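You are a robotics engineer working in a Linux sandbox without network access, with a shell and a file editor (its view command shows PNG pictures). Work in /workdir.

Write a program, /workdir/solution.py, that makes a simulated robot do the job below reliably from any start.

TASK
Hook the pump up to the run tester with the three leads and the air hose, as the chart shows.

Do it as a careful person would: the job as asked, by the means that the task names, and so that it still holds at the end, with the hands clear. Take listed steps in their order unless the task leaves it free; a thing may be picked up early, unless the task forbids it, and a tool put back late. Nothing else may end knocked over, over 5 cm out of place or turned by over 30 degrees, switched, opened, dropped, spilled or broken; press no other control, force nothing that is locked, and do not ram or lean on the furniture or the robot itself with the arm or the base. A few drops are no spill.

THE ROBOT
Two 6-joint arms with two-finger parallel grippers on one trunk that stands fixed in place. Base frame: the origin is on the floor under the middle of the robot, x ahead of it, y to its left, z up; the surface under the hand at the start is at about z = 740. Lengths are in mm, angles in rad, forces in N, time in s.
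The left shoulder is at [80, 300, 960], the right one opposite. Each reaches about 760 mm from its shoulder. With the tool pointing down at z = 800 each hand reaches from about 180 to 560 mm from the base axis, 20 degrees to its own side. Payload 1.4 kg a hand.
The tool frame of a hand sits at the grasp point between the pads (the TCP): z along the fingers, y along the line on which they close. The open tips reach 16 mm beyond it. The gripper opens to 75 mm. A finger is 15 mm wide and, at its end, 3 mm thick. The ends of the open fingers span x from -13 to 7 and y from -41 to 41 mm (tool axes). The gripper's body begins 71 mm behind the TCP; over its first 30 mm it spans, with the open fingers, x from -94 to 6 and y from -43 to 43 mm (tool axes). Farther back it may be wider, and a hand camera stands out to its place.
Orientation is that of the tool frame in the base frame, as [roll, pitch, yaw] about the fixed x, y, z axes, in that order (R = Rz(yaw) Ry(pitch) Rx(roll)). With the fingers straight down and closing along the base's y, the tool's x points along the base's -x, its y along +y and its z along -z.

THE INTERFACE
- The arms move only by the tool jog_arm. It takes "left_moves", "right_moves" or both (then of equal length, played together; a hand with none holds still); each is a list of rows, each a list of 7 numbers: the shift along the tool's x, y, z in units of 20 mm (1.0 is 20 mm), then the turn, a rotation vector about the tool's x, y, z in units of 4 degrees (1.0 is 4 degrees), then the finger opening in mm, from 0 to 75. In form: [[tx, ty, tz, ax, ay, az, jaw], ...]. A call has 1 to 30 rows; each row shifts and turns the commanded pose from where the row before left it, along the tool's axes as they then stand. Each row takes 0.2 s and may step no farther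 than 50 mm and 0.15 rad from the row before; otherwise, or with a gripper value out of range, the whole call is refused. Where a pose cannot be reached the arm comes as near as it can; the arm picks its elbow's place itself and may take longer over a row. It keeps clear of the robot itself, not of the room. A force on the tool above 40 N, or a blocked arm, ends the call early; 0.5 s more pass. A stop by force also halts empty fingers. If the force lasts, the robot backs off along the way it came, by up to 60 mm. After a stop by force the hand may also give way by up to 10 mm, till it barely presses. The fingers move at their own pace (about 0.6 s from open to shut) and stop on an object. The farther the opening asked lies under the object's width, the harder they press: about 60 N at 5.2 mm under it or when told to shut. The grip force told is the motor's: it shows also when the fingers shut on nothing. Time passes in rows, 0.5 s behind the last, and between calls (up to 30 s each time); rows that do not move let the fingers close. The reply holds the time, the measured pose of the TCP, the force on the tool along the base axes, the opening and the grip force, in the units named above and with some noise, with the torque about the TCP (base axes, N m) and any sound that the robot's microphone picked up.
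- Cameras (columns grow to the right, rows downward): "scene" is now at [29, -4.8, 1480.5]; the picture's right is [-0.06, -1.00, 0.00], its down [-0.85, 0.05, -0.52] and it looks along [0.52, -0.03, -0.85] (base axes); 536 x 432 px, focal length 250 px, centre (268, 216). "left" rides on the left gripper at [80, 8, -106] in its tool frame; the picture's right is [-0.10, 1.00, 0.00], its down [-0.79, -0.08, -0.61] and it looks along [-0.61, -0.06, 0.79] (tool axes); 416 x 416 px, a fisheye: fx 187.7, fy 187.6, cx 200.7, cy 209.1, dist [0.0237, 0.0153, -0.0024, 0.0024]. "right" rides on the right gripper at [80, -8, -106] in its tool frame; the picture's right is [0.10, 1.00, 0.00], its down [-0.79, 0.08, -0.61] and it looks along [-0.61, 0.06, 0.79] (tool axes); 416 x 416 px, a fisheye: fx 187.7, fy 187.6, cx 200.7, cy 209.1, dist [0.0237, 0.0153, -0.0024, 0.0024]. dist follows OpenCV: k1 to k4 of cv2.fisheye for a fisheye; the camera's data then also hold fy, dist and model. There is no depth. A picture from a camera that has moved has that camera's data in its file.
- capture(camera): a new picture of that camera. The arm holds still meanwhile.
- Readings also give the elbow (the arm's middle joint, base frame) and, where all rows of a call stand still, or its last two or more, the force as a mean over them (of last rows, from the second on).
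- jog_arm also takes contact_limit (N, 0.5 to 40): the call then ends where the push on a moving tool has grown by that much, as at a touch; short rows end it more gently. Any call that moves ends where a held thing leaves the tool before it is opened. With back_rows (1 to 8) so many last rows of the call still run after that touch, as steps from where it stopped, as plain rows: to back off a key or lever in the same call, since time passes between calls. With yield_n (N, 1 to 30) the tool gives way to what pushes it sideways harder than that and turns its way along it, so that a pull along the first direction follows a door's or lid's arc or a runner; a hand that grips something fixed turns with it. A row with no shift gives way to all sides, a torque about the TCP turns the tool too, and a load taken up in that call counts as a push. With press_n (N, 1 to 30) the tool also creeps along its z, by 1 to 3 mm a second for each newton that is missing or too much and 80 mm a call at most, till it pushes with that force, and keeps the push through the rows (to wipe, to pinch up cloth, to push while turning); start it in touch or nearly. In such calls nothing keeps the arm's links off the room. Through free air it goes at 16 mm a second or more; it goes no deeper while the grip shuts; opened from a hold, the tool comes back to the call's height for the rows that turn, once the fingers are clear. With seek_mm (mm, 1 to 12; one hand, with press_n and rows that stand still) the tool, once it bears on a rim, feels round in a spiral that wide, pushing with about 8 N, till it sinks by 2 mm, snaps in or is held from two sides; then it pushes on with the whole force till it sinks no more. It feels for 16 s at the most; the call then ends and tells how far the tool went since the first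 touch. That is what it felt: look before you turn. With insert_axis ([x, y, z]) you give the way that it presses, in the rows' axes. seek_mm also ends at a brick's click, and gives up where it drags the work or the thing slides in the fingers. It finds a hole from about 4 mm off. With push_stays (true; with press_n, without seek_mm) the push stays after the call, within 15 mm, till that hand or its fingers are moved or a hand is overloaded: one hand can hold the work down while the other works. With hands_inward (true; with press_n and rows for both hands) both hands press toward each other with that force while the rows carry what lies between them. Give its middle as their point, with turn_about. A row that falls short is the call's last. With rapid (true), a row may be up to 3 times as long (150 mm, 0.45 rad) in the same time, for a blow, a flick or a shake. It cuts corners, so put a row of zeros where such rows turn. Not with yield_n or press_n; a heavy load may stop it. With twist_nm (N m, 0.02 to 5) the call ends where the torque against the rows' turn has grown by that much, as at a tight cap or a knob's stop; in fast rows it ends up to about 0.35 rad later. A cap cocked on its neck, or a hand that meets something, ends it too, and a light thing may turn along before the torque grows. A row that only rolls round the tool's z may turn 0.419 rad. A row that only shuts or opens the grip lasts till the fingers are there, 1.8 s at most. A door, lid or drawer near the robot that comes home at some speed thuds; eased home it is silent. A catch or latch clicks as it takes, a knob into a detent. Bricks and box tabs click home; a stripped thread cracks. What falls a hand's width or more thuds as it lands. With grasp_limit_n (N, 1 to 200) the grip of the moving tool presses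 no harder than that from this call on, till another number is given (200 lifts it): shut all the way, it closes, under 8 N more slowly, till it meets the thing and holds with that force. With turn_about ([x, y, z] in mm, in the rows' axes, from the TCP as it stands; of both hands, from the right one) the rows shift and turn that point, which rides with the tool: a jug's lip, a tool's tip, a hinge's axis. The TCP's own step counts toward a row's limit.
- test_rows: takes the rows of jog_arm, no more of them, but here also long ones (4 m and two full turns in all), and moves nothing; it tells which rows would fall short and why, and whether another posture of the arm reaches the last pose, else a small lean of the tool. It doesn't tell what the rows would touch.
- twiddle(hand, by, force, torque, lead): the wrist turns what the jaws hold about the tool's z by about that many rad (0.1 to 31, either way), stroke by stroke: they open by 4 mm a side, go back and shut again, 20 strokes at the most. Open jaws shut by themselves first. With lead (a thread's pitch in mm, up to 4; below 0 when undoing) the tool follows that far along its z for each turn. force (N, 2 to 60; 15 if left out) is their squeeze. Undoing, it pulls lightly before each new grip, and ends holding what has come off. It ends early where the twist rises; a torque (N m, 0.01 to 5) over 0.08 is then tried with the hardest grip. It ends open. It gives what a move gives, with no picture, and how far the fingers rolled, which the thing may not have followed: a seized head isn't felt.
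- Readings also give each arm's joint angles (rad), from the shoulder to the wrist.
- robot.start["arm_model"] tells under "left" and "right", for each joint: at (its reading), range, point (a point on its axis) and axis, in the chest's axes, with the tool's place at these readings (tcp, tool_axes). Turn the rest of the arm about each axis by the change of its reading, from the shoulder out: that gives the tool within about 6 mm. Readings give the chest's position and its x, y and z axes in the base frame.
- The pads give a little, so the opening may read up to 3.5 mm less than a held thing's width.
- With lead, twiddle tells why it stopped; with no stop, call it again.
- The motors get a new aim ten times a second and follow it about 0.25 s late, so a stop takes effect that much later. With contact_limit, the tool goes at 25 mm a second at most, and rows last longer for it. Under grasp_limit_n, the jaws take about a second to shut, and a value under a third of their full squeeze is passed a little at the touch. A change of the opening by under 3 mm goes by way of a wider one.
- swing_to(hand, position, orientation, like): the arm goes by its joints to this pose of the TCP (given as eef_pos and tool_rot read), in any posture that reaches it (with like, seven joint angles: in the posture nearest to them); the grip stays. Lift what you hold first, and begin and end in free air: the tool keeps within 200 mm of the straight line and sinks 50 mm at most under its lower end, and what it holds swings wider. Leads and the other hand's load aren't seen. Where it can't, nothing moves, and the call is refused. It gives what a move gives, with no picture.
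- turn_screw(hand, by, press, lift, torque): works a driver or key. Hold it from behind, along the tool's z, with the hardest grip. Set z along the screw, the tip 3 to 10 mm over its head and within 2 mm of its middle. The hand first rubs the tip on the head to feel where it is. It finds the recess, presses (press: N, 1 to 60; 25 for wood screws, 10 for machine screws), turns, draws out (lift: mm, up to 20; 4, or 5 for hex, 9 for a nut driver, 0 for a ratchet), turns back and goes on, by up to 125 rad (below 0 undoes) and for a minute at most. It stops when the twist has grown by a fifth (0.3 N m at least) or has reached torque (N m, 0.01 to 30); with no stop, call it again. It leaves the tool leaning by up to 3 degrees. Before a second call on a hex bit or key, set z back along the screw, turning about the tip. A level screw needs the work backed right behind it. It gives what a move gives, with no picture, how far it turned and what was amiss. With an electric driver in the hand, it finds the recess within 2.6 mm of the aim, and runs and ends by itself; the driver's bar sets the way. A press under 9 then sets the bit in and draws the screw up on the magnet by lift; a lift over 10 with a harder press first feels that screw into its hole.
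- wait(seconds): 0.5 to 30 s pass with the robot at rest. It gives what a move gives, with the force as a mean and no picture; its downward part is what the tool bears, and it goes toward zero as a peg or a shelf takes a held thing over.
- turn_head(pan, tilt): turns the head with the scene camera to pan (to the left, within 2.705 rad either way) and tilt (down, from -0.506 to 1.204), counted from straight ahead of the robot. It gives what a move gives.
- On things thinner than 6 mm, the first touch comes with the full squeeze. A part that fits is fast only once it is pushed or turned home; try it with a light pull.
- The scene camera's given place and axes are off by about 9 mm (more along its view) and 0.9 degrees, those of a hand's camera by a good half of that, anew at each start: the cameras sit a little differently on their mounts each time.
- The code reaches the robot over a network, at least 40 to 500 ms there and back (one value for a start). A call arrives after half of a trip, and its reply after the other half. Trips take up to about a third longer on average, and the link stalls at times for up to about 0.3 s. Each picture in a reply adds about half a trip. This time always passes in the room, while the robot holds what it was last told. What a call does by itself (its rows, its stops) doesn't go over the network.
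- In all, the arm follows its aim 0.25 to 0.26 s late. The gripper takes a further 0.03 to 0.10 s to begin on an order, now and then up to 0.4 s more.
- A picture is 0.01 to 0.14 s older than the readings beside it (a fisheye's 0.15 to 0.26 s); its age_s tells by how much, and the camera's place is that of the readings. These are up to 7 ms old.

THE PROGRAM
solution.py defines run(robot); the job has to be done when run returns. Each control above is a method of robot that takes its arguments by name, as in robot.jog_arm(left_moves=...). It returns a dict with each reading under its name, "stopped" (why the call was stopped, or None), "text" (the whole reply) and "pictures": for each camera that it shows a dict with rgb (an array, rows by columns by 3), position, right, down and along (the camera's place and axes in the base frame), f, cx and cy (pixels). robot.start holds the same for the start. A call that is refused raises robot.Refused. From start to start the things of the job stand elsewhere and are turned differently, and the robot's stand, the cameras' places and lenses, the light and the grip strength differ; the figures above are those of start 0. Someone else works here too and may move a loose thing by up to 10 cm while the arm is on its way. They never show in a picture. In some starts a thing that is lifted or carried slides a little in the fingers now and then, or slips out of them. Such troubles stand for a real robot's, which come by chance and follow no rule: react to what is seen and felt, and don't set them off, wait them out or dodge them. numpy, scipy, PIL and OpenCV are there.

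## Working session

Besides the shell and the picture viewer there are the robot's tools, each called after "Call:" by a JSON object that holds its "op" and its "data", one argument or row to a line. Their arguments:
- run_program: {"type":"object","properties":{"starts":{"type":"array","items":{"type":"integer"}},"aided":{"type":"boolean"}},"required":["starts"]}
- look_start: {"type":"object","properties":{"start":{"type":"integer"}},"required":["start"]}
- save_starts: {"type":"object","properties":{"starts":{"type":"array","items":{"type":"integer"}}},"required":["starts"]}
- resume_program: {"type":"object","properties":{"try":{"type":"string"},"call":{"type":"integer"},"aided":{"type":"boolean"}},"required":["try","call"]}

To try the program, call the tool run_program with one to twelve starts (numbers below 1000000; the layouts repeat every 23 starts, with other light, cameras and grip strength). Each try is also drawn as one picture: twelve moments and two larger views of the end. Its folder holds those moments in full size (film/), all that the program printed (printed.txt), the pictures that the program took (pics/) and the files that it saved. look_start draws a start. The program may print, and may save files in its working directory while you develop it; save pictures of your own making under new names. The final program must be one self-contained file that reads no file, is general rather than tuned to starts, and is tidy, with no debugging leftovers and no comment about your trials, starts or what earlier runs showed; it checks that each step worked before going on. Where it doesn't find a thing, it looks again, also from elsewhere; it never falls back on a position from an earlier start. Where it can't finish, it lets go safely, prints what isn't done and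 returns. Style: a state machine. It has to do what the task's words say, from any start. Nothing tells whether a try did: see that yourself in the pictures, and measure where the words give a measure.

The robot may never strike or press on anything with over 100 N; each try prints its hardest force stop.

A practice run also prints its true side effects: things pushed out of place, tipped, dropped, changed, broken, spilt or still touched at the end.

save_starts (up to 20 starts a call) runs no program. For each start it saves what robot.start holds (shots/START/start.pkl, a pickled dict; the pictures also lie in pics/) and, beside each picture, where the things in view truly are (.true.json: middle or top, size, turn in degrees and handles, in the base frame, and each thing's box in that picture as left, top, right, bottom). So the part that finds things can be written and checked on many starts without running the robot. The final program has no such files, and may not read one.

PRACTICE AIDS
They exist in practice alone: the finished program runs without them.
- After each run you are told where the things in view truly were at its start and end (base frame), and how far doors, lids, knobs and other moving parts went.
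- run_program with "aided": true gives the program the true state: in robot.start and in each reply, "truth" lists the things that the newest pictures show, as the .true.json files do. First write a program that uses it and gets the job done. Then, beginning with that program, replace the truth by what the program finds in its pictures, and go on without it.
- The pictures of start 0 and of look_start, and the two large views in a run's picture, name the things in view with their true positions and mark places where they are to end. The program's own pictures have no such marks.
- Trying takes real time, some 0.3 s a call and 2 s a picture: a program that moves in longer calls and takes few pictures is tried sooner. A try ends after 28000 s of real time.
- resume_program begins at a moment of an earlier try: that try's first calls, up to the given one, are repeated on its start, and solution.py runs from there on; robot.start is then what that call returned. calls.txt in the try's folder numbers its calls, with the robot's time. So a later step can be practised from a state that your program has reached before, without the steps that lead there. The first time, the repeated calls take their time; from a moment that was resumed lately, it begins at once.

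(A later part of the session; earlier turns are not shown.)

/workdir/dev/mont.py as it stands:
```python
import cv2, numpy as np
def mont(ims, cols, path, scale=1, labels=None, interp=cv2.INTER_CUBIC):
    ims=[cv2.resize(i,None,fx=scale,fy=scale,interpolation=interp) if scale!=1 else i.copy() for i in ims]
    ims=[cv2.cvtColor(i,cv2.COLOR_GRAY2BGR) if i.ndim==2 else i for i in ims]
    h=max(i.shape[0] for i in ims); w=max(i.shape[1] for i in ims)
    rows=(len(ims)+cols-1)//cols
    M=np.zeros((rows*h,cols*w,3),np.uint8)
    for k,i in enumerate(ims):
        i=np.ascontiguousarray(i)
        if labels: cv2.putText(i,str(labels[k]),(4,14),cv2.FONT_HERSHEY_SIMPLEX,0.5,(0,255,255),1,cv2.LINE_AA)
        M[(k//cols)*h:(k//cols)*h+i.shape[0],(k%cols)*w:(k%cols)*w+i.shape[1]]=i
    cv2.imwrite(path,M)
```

View /workdir/v/a.png

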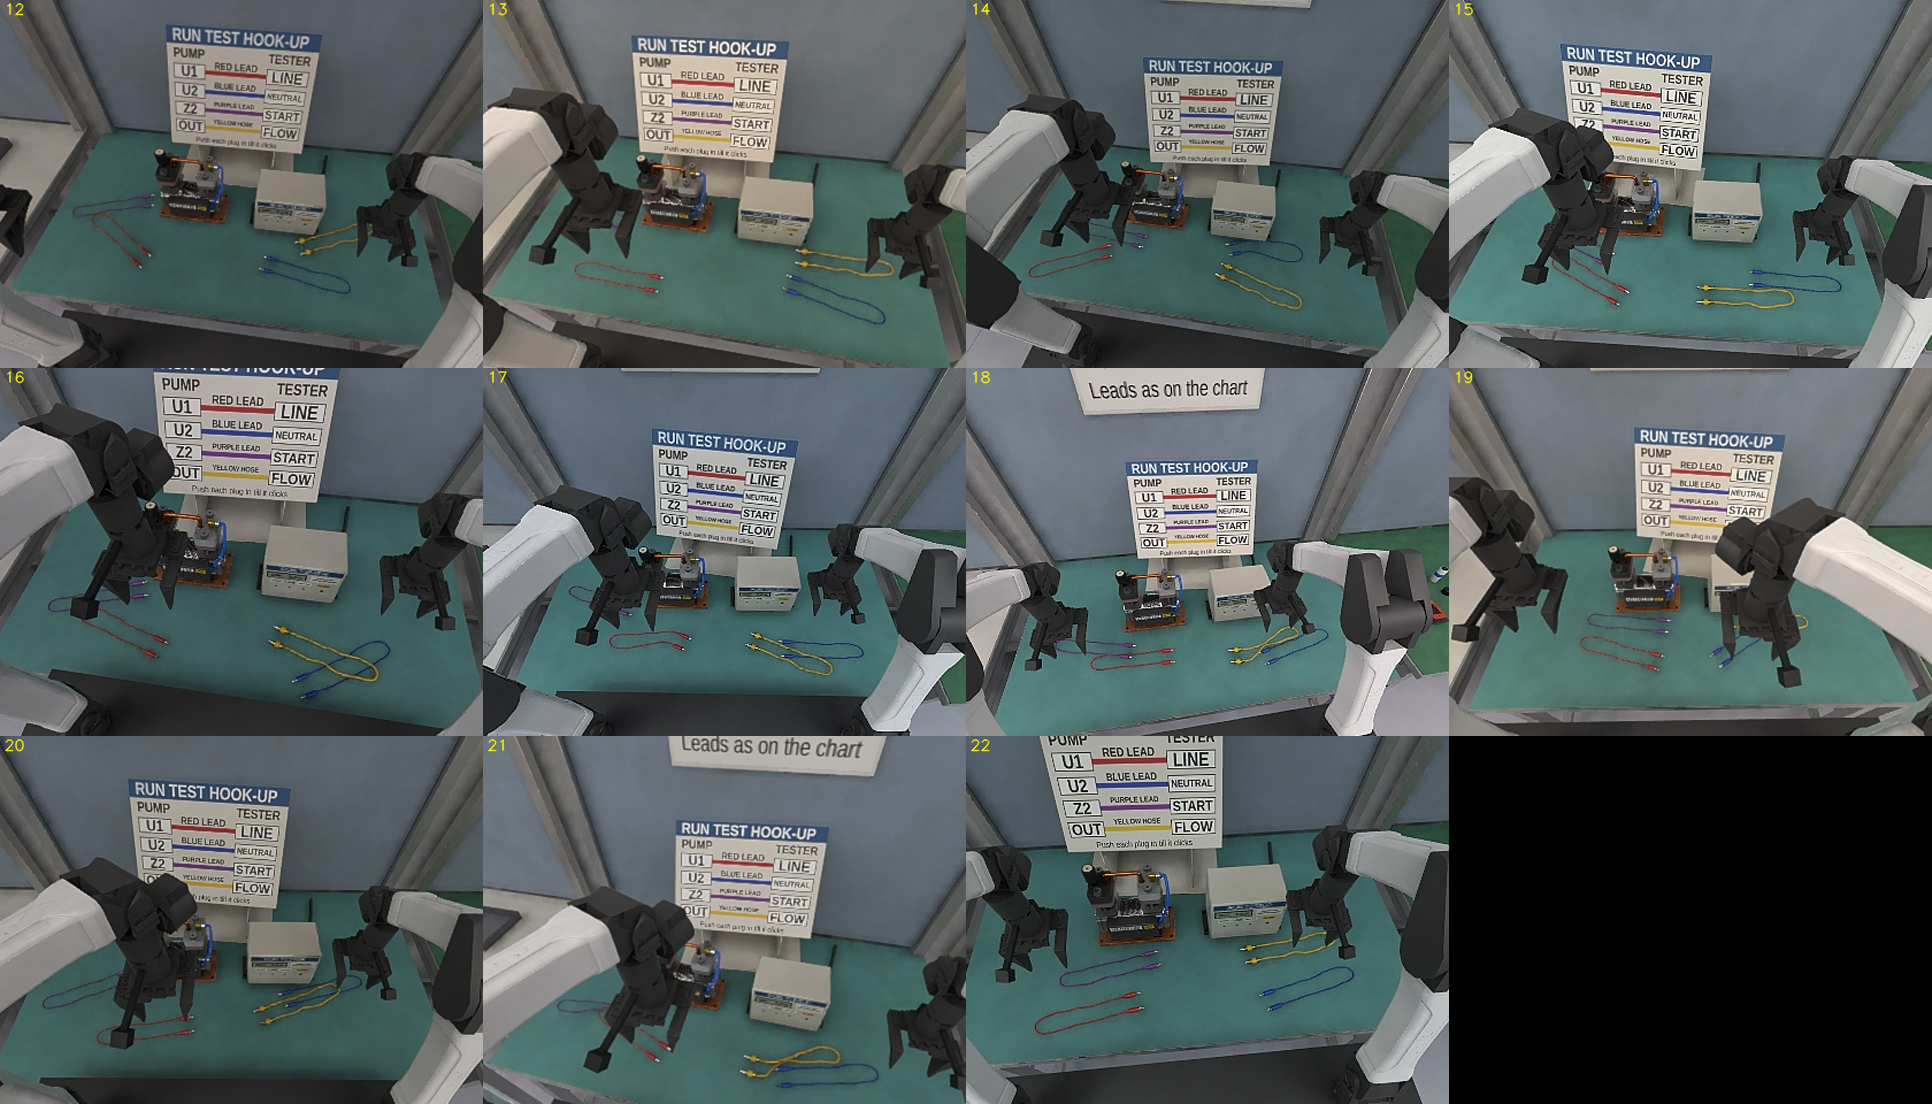

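```bash
cd /workdir; cat > dev/kin.py <<'E'
import numpy as np
from scipy.spatial.transform import Rotation as Rot
def rv(v): return Rot.from_rotvec(v).as_matrix()
def logR(R): return Rot.from_matrix(R).as_rotvec()
def Rz(a): return rv([0,0,a])
def Ry(a): return rv([0,a,0])
def Rx(a): return rv([a,0,0])
DOWN=np.diag([-1.,1,-1])
def tool(yaw,tilt,roll=0):
    "tool -x heads to yaw; fingers lean forward by tilt"
    return Rz(yaw)@Rx(roll)@Ry(-tilt)@DOWN
IDX=[0,1,3,4,5,6]
class Kin:
    def __init__(s,m,chest=(0,0,960.)):
        s.at=np.array(m['at'])[IDX]; s.rng=np.array(m['range'])[IDX]
        s.pt=np.array(m['point'])[IDX]+chest; s.ax=np.array(m['axis'],float)[IDX]
        s.ax/=np.linalg.norm(s.ax,axis=1)[:,None]
        s.p=np.array(m['tcp'])+chest
        u,_,vt=np.linalg.svd(np.array(m['tool_axes']).T); s.R=u@vt
    def fk(s,q,full=False):
        R=np.eye(3); t=np.zeros(3); P=[];A=[]
        for i in range(6):
            P.append(R@s.pt[i]+t); A.append(R@s.ax[i])
            r=rv(s.ax[i]*(q[i]-s.at[i]))
            t=t+R@(s.pt[i]-r@s.pt[i]); R=R@r
        p=R@s.p+t; Rr=R@s.R
        if full: return p,Rr,np.array(P),np.array(A)
        return p,Rr
    def ik(s,p,R,q0,n=60):
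        q=np.array(q0,float)
        for _ in range(n):
            pp,RR,P,A=s.fk(q,True)
            e=np.r_[p-pp,150*logR(R@RR.T)]
            if np.abs(e).max()<0.02: break
            J=np.vstack([np.cross(A,pp-P).T,150*A.T])
            dq=np.linalg.solve(J.T@J+25*np.eye(6),J.T@e)
            dq*=min(1,0.4/np.abs(dq).max())
            q=np.clip(q+dq,s.rng[:,0],s.rng[:,1])
        return q,np.linalg.norm(e)
    def margin(s,q): return np.minimum(q-s.rng[:,0],s.rng[:,1]-q).min()
E
cat > solution.py <<'E'
import numpy as np, pickle, os, sys
from scipy.spatial.transform import Rotation as Rot
def rv(v): return Rot.from_rotvec(v).as_matrix()
def logR(R): return Rot.from_matrix(R).as_rotvec()
DOWN=np.diag([-1.,1,-1])
def tool(yaw,tilt): return rv([0,0,np.radians(yaw)])@rv([0,-np.radians(tilt),0])@DOWN
def pose(r,h): return np.array(r[h+'_eef_pos']),Rot.from_euler('xyz',r[h+'_tool_rot']).as_matrix()
def run(robot):
    print(os.getcwd(), sys.version, os.path.exists('/workdir/dev/kin.py'), dir(robot))
    log=[]
    r=robot.start
    cmd={h:pose(r,h) for h in ['left','right']}
    def go(h,p,R,jaw=75):
        p0,R0=cmd[h]; p=np.array(p,float)
        w=logR(R0.T@R); n=int(max(np.linalg.norm(p-p0)/30,np.linalg.norm(w)/0.12))+1
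        rows=[]
        for i in range(n):
            Ri=R0@rv(w*i/n)
            rows.append([*(Ri.T@(p-p0)/n/20),*(w/n/np.radians(4)),jaw])
        r=robot.jog_arm(**{h+'_moves':[[float(x) for x in row] for row in rows]})
        cmd[h]=(p,R)
        pm,Rm=pose(r,h)
        print(h,'n',n,'t',r['t'],'err',np.round(pm-p,1),np.round(np.degrees(logR(Rm@R.T)),2),r['stopped'],r[h+'_force'],list(r.get('pictures',{})))
        log.append(r)
        return r
    def cap(c):
        r=robot.capture(camera=c); log.append(r); print('cap',r.keys(), r.get('t')); return r
    r=go('left',[440,72,860],tool(0,45)); print(r['text'])
    r=cap('left'); print(r['text'])
    for i in range(3): go('left',*cmd['left'])
    go('left',[470,72,830],tool(0,45)); cap('left')
    go('left',[490,72,800],tool(0,45)); cap('left')
    go('left',[470,72,860],tool(0,25)); cap('left')
    go('left',[480,72,830],tool(0,25)); cap('left')
    go('right',[440,-210,860],tool(0,45)); cap('right')
    go('right',[470,-210,820],tool(0,45)); cap('right')
    go('right',[470,-210,820],tool(0,25)); cap('right')
    cap('scene')
    pickle.dump(log,open('log.pkl','wb'))
E
```

```text
(no output)
```

Call:
{"op": "run_program", "data": {
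  "starts": [0],
  "aided": true
}}

```text
start 0: the program ran to its end; ended at 15 s after 20 calls; force stops 0; side effects: none; picture: runs/003_start0/film.png
truly, at the start (base frame, mm): red test lead middle [414.0, 245.0, 743.0]; red plug middle [347.0, 119.0, 746.0], turned -19.0 degrees; red plug middle [388.0, 105.0, 746.0], turned -19.0 degrees; blue test lead middle [329.0, -387.0, 743.0]; blue plug middle [328.0, -244.0, 746.0], turned -8.0 degrees; blue plug middle [372.0, -251.0, 746.0], turned -10.0 degrees; purple test lead middle [516.0, 383.0, 743.0]; purple plug middle [567.0, 249.0, 746.0], turned 30.0 degrees; purple plug middle [605.0, 270.0, 746.0], turned 30.0 degrees; yellow air hose middle [362.0, -301.0, 745.0]; hose plug middle [352.0, -159.0, 747.0], turned -3.0 degrees; hose plug middle [396.0, -162.0, 747.0], turned -3.0 degrees; finished twin pump middle [587.0, 72.0, 859.0], turned -90.0 degrees; hook-up chart middle [791.0, -92.0, 948.0], turned -88.0 degrees
truly, at the end (base frame, mm): red test lead middle [414.0, 245.0, 743.0]; red plug middle [347.0, 119.0, 746.0], turned -19.0 degrees; red plug middle [388.0, 105.0, 746.0], turned -19.0 degrees; blue test lead middle [329.0, -387.0, 743.0]; blue plug middle [328.0, -244.0, 746.0], turned -8.0 degrees; blue plug middle [372.0, -251.0, 746.0], turned -10.0 degrees; purple test lead middle [516.0, 383.0, 743.0]; purple plug middle [567.0, 249.0, 746.0], turned 30.0 degrees; purple plug middle [605.0, 270.0, 746.0], turned 30.0 degrees; yellow air hose middle [362.0, -301.0, 745.0]; hose plug middle [352.0, -159.0, 747.0], turned -3.0 degrees; hose plug middle [396.0, -162.0, 747.0], turned -3.0 degrees; finished twin pump middle [587.0, 72.0, 859.0], turned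 -90.0 degrees; hook-up chart middle [791.0, -92.0, 948.0], turned -88.0 degrees
', '__ne__', '__new__', '__reduce__', '__reduce_ex__', '__repr__', '__setattr__', '__sizeof__', '__static_attributes__', '__str__', '__subclasshook__', '__weakref__', '_answer', '_n', 'start']
left n 8 t 2.2 err [-1.4 -0.1  1.5] [-0.15 -0.03 -0.18] None [0.5, 0.1, -0.3] []
t: 2.2
left_eef_pos: [438.6, 71.9, 861.5]
left_tool_rot: [-3.138, 0.786, 3.141]
left_force: [0.5, 0.1, -0.3]
left_wrist_torque: [0.0, 0.07, 0.0]
left_opening: 75.1
left_grasp_force: 0.1
left_joint angles: [0.661, 0.363, 0.0, 2.03, 0.08, 2.016, 0.501]
left_elbow: [152.1, 228.1, 1207.8]
right_eef_pos: [398.5, -299.3, 882.2]
right_tool_rot: [-3.138, 0.0, -3.133]
right_force: [0.3, 0.7, -0.3]
right_wrist_torque: [0.01, 0.0, 0.03]
right_opening: 74.9
right_grasp_force: 0.0
right_joint angles: [0.005, 0.475, 0.0, 1.625, 1.04, 1.574, -0.003]
right_elbow: [203.2, -298.3, 1194.4]
left joints allow a turn about the tool's z of: [2.618, -1.571]
chest position: [0.2, 0.1, 960.1]
chest axes: [[1.0, 0.0, 0.0], [0.0, 1.0, 0.0], [0.0, 0.0, 1.0]]
head pan, tilt: [-0.065, 1.019]
cap dict_keys(['stopped', 'text', 'taken', 'truth', 'pictures']) None
taken
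left n 1 t 3.2 err [-1.4 -0.1  1.6] [-0.23 -0.03 -0.26] None [-0.1, 0.4, 0.0] []
left n 1 t 4.0 err [-1.4 -0.1  1.6] [-0.23 -0.03 -0.26] None [-0.6, -0.8, 0.1] []
left n 1 t 4.8 err [-1.4 -0.1  1.5] [-0.23 -0.03 -0.26] None [-0.3, -0.1, 0.3] []
left n 2 t 5.8 err [-2.4  0.1  1.3] [ 0.06  0.02 -0.03] None [-1.8, 1.7, 0.2] []
cap dict_keys(['stopped', 'text', 'taken', 'truth', 'pictures']) None
left n 2 t 7.0 err [-1.8 -0.1  1. ] [ 0.15  0.08 -0.06] None [-2.2, 1.4, -0.3] []
cap dict_keys(['stopped', 'text', 'taken', 'truth', 'pictures']) None
left n 3 t 8.4 err [-0.7 -1.4  2.2] [ 0.03 -0.73 -0.31] None [-5.1, 3.1, -0.8] []
cap dict_keys(['stopped', 'text', 'taken', 'truth', 'pictures']) None
left n 2 t 9.6 err [-1.2 -0.1  2.7] [ 0.19 -0.27  0.18] None [-0.8, 0.6, 0.5] []
cap dict_keys(['stopped', 'text', 'taken', 'truth', 'pictures']) None
right n 7 t 11.8 err [ 1.  -1.2 -1.4] [-0.07  0.48  0.37] None [0.7, 0.4, 1.5] []
cap dict_keys(['stopped', 'text', 'taken', 'truth', 'pictures']) None
right n 2 t 12.9 err [-1.4  0.9  1.8] [0.15 0.14 0.11] None [-3.2, -0.4, 0.2] []
cap dict_keys(['stopped', 'text', 'taken', 'truth', 'pictures']) None
right n 3 t 14.3 err [-0.7  0.6  1.9] [-0.19 -0.33  0.29] None [-3.9, -0.8, 0.1] []
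cap dict_keys(['stopped', 'text', 'taken', 'truth', 'pictures']) None
cap dict_keys(['stopped', 'text', 'taken', 'truth', 'pictures']) None
```

```bash
cd /workdir; ls -R runs/003_start0 | head -80; head -c 600 runs/003_start0/printed.txt; cat runs/003_start0/calls.txt | cut -c1-200; python3 -c "
import sys,glob; sys.path.insert(0,'dev')
from mont import *
f=sorted(glob.glob('runs/003_start0/pics/*.png'))
f=[x for x in f if '000_' not in x and 'scene' not in x]
print(f)
ims=[cv2.imread(x)[::-1,::-1] for x in f]
mont(ims[:6],3,'v/a.png',1.5,f)
mont(ims[6:],2,'v/b.png',2,f[6:])
"
```

```text
runs/003_start0:
calls.txt
film
film.png
log.pkl
pics
printed.txt
solution.py

runs/003_start0/film:
00_0s.png
01_0s.png
02_6s.png
03_6s.png
04_6s.png
05_12s.png
06_12s.png
07_15s.png
08_15s.png
09_15s.png
10_15s.png
11_15s.png

runs/003_start0/pics:
000_left.json
000_left.png
000_right.json
000_right.png
000_scene.json
000_scene.png
002_left.json
002_left.png
008_left.json
008_left.png
010_left.json
010_left.png
012_left.json
012_left.png
014_left.json
014_left.png
017_right.json
017_right.png
019_right.json
019_right.png
021_right.json
021_right.png
022_scene.json
022_scene.png
/workdir/runs/003_start0 3.13.15 (main, Aug  5 2026, 12:25:43) [GCC 15.3.0] True ['Refused', '__class__', '__delattr__', '__dict__', '__dir__', '__doc__', '__eq__', '__firstlineno__', '__format__', '__ge__', '__getattr__', '__getattribute__', '__getstate__', '__gt__', '__hash__', '__init__', '__init_subclass__', '__le__', '__lt__', '__module__', '__ne__', '__new__', '__reduce__', '__reduce_ex__', '__repr__', '__setattr__', '__sizeof__', '__static_attributes__', '__str__', '__subclasshook__', '__weakref__', '_answer', '_n', 'start']
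left n 8 t 2.2 err [-1.4 -0.1  1.5] [-0.15 -0.03 -0.18] None [1 2.2 s jog_arm
2 2.4 s capture
3 3.2 s jog_arm
4 4.0 s jog_arm
5 4.8 s jog_arm
6 5.8 s jog_arm
7 6.0 s capture
8 7.0 s jog_arm
9 7.1 s capture
10 8.4 s jog_arm
11 8.5 s capture
12 9.6 s jog_arm
13 9.7 s capture
14 11.8 s jog_arm
15 11.8 s capture
16 12.9 s jog_arm
17 13.0 s capture
18 14.3 s jog_arm
19 14.4 s capture
20 14.5 s capture
['runs/003_start0/pics/002_left.png', 'runs/003_start0/pics/008_left.png', 'runs/003_start0/pics/010_left.png', 'runs/003_start0/pics/012_left.png', 'runs/003_start0/pics/014_left.png', 'runs/003_start0/pics/017_right.png', 'runs/003_start0/pics/019_right.png', 'runs/003_start0/pics/021_right.png']
```

View /workdir/v/a.png

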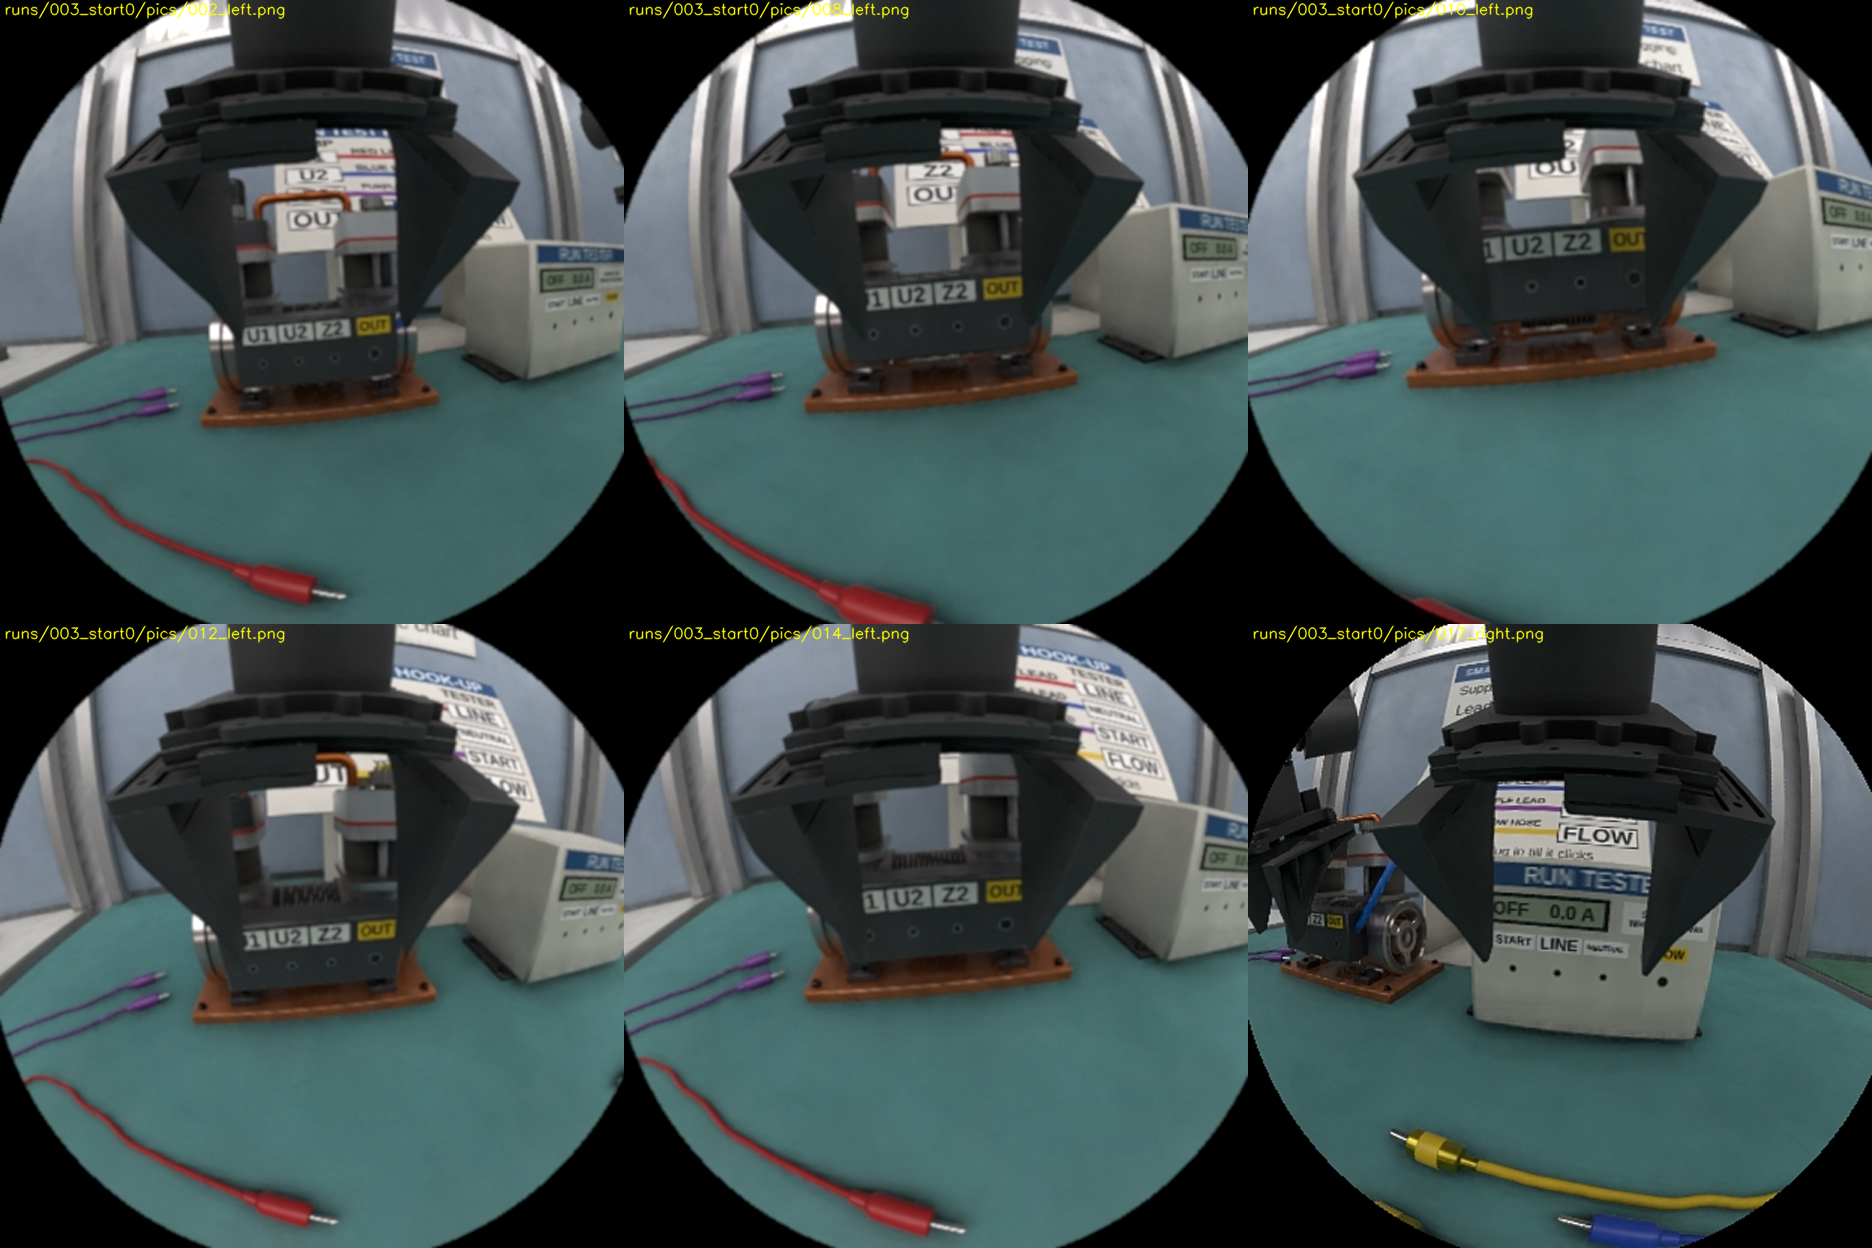

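View /workdir/v/b.png

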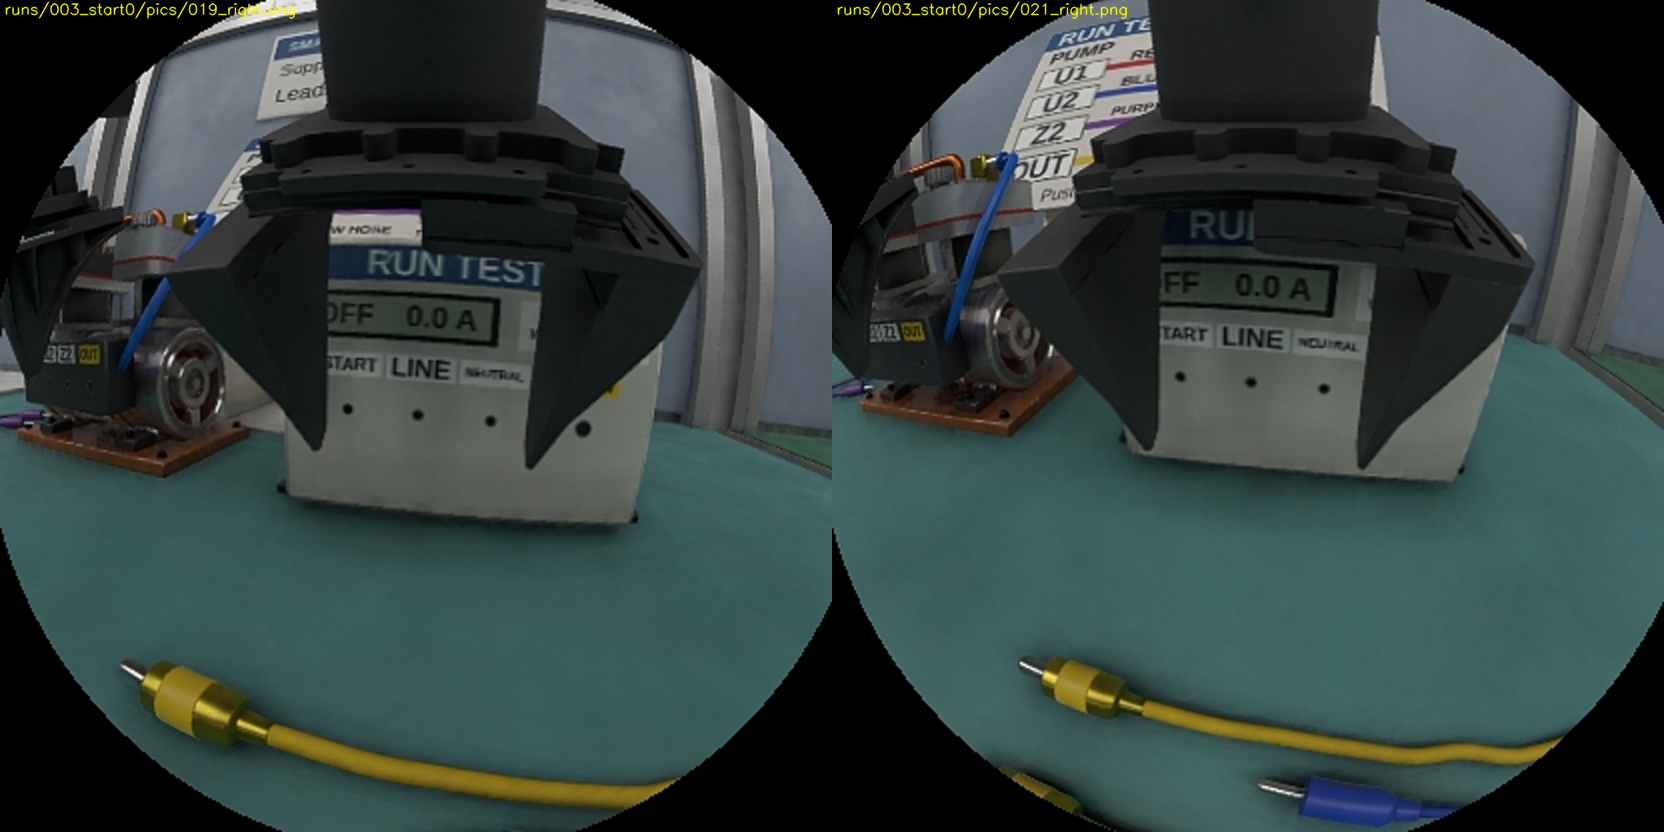

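View /workdir/runs/003_start0/film.png

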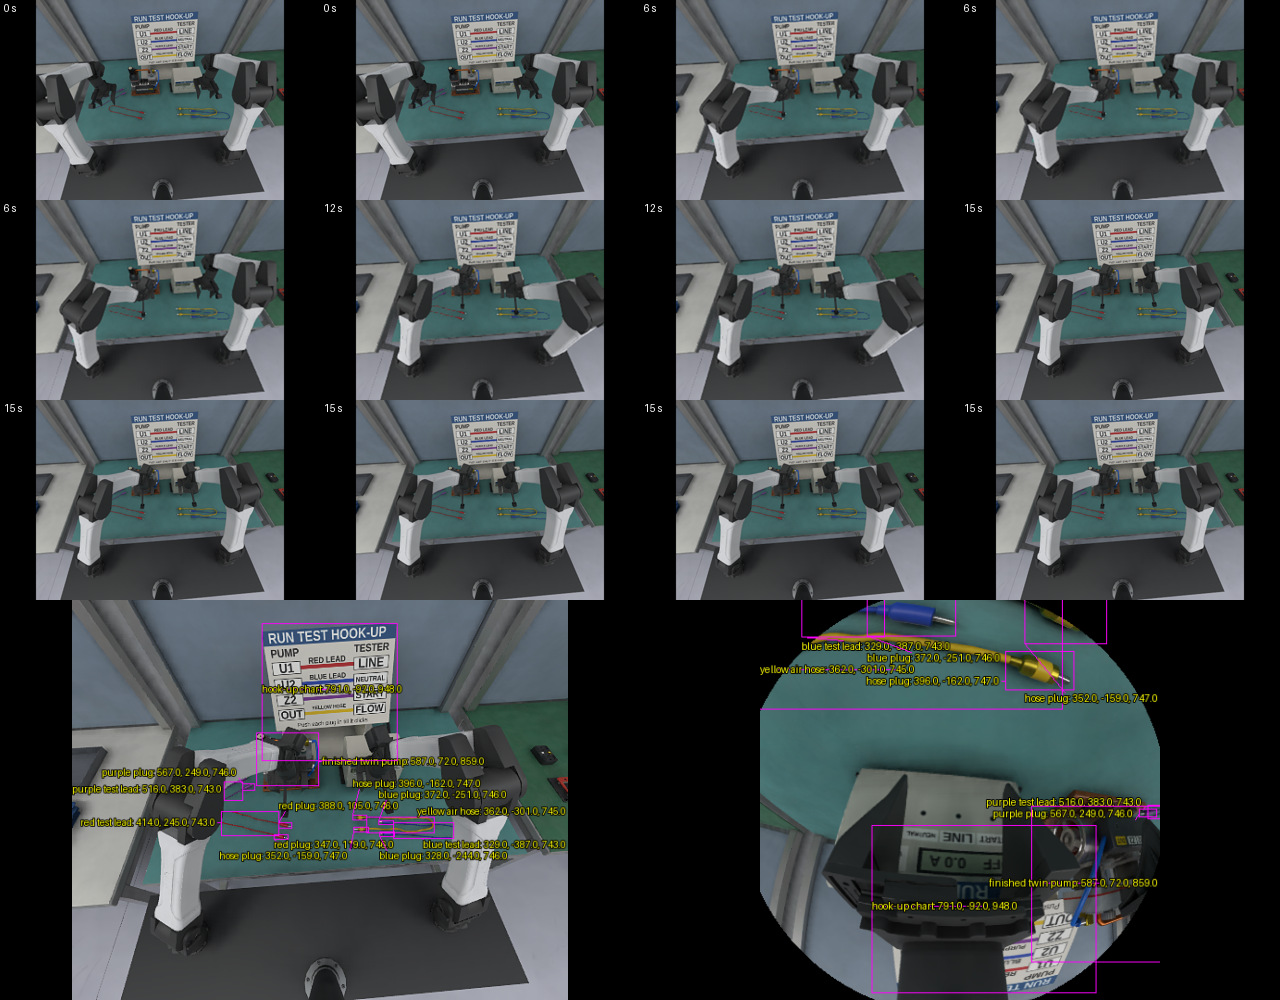

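```bash
cd /workdir; cat > dev/lib.py <<'E'
import numpy as np, pickle, os, sys, cv2
from kin import *
def T(yaw,tilt,roll=0): return tool(np.radians(yaw),np.radians(tilt),np.radians(roll))
def pose(r,h): return np.array(r[h+'_eef_pos']),Rot.from_euler('xyz',r[h+'_tool_rot']).as_matrix()
class Bot:
    def __init__(s,robot):
        s.robot=robot; s.r=robot.start; s.log=[]
        s.cmd={h:pose(s.r,h) for h in ['left','right']}; s.jaw={h:s.r[h+'_opening'] for h in s.cmd}
        s.jaw={h:min(75,v) for h,v in s.jaw.items()}
    def rows(s,h,p,R,jaw,step=30,n=None):
        p0,R0=s.cmd[h]; p=np.array(p,float)
        w=logR(R0.T@R)
        if n is None: n=int(max(np.linalg.norm(p-p0)/step,np.linalg.norm(w)/0.12))+1
        rows=[]
        for i in range(n):
            Ri=R0@rv(w*i/n)
            rows.append([float(x) for x in [*(Ri.T@(p-p0)/n/20),*(w/n/np.radians(4)),jaw]])
        return rows
    def go(s,h,p=None,R=None,jaw=None,step=30,n=None,say=True,**kw):
        if p is None: p=s.cmd[h][0]
        if R is None: R=s.cmd[h][1]
        if jaw is not None: s.jaw[h]=jaw
        p=np.array(p,float)
        r=s.robot.jog_arm(**{h+'_moves':s.rows(h,p,R,s.jaw[h],step,n)},**kw)
        s.r=r; s.cmd[h]=(p,R)
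        pm,Rm=pose(r,h)
        if say: print(h,'t',r['t'],'p',pm,'err',np.round(pm-p,1),np.round(np.degrees(logR(Rm@R.T)),2),r['stopped'],'F',r[h+'_force'],'jaw',r[h+'_opening'],r[h+'_grasp_force'],[l for l in r['text'].split('\n') if 'sound' in l or 'click' in l or 'heard' in l])
        if r['stopped']: s.cmd[h]=(pm,Rm)
        return r
    def cap(s,c,tag=''):
        r=s.robot.capture(camera=c)
        e=dict(cam=c,pic=r['pictures'][c],truth=r.get('truth'),r={k:v for k,v in s.r.items() if k not in('pictures','truth')},tag=tag,cmd=dict(s.cmd))
        s.log.append(e); return e
    def save(s): pickle.dump(s.log,open('log.pkl','wb'))
def ortho(pic,z,x0=150,x1=750,y0=-550,y1=650,res=2.):
    X,Y=np.meshgrid(np.arange(x1,x0,-res),np.arange(y1,y0,-res),indexing='ij')
    P=np.stack([X,Y,np.full_like(X,z)],-1)
    uv=project(pic,P)
    return cv2.remap(pic['rgb'],uv[...,0].astype('f4'),uv[...,1].astype('f4'),cv2.INTER_CUBIC),X,Y
def camR(pic):
    u,_,vt=np.linalg.svd(np.array([pic['right'],pic['down'],pic['along']]).T); return u@vt
def proj_c(pic,c):
    if 'dist' not in pic: return np.stack([pic['cx']+pic['f']*c[...,0]/c[...,2],pic['cy']+pic['f']*c[...,1]/c[...,2]],-1)
    r=np.hypot(c[...,0],c[...,1])+1e-9; t=np.arctan2(r,c[...,2]); k=pic['dist']; t2=t*t
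    d=t*(1+t2*(k[0]+t2*(k[1]+t2*(k[2]+t2*k[3]))))/r
    return np.stack([pic['cx']+pic['f']*d*c[...,0],pic['cy']+pic['fy']*d*c[...,1]],-1)
def project(pic,P): return proj_c(pic,(np.asarray(P)-pic['position'])@camR(pic))
def ray_c(pic,uv):
    uv=np.asarray(uv,float)
    x=(uv[...,0]-pic['cx'])/pic['f']; y=(uv[...,1]-pic['cy'])/pic.get('fy',pic['f'])
    if 'dist' not in pic:
        d=np.stack([x,y,np.ones_like(x)],-1); return d/np.linalg.norm(d,axis=-1,keepdims=True)
    r=np.hypot(x,y)+1e-9; t=r.copy(); k=pic['dist']
    for _ in range(8):
        t2=t*t; t=r/(1+t2*(k[0]+t2*(k[1]+t2*(k[2]+t2*k[3]))))
    return np.stack([np.sin(t)*x/r,np.sin(t)*y/r,np.cos(t)],-1)
def ray(pic,uv): return ray_c(pic,uv)@camR(pic).T
E
cat > solution.py <<'E'
import sys; sys.path.insert(0,'/workdir/dev')
from lib import *
def run(robot):
    b=Bot(robot)
    for h,s in (('left',1),('right',-1)):
        b.go(h,[b.cmd[h][0][0],b.cmd[h][0][1],max(950,b.cmd[h][0][2])],T(0,0))
        b.go(h,[240,480*s,1030],T(0,0))
    e=b.cap('scene','scene')
    im,X,Y=ortho(e['pic'],750)
    f=im.astype(float)
    m=((f[...,0]>1.35*f[...,1])&(f[...,1]>1.2*f[...,2])&(f[...,0]>40)&(X<640)&(X>440)).astype('u1')
    m=cv2.morphologyEx(m,cv2.MORPH_CLOSE,np.ones((3,9),'u1'))
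    n,lab,st,_=cv2.connectedComponentsWithStats(m)
    k=1+np.argmax(st[1:,4]); px=np.percentile(X[lab==k],3); py=(Y[lab==k].min()+Y[lab==k].max())/2
    print('plate',px,py)
    for h,s,y in (('left',1,py),('right',-1,py-280)):
        b.go(h,[px-130,y,930],T(0,40))
        b.go(h,[px-70,y,880],T(0,55)); b.cap(h,'far')
        b.go(h,[px-40,y,850],T(0,55)); b.cap(h,'near')
        b.go(h,[px-40,y+s*45,830],T(0,40)); b.cap(h,'l')
        b.go(h,[px-40,y-s*45,810],T(0,30)); b.cap(h,'r')
        b.go(h,[px-130,y,930],T(0,40))
        b.go(h,[240,480*s,1030],T(0,0))
    b.save()
E
```

```text
(no output)
```

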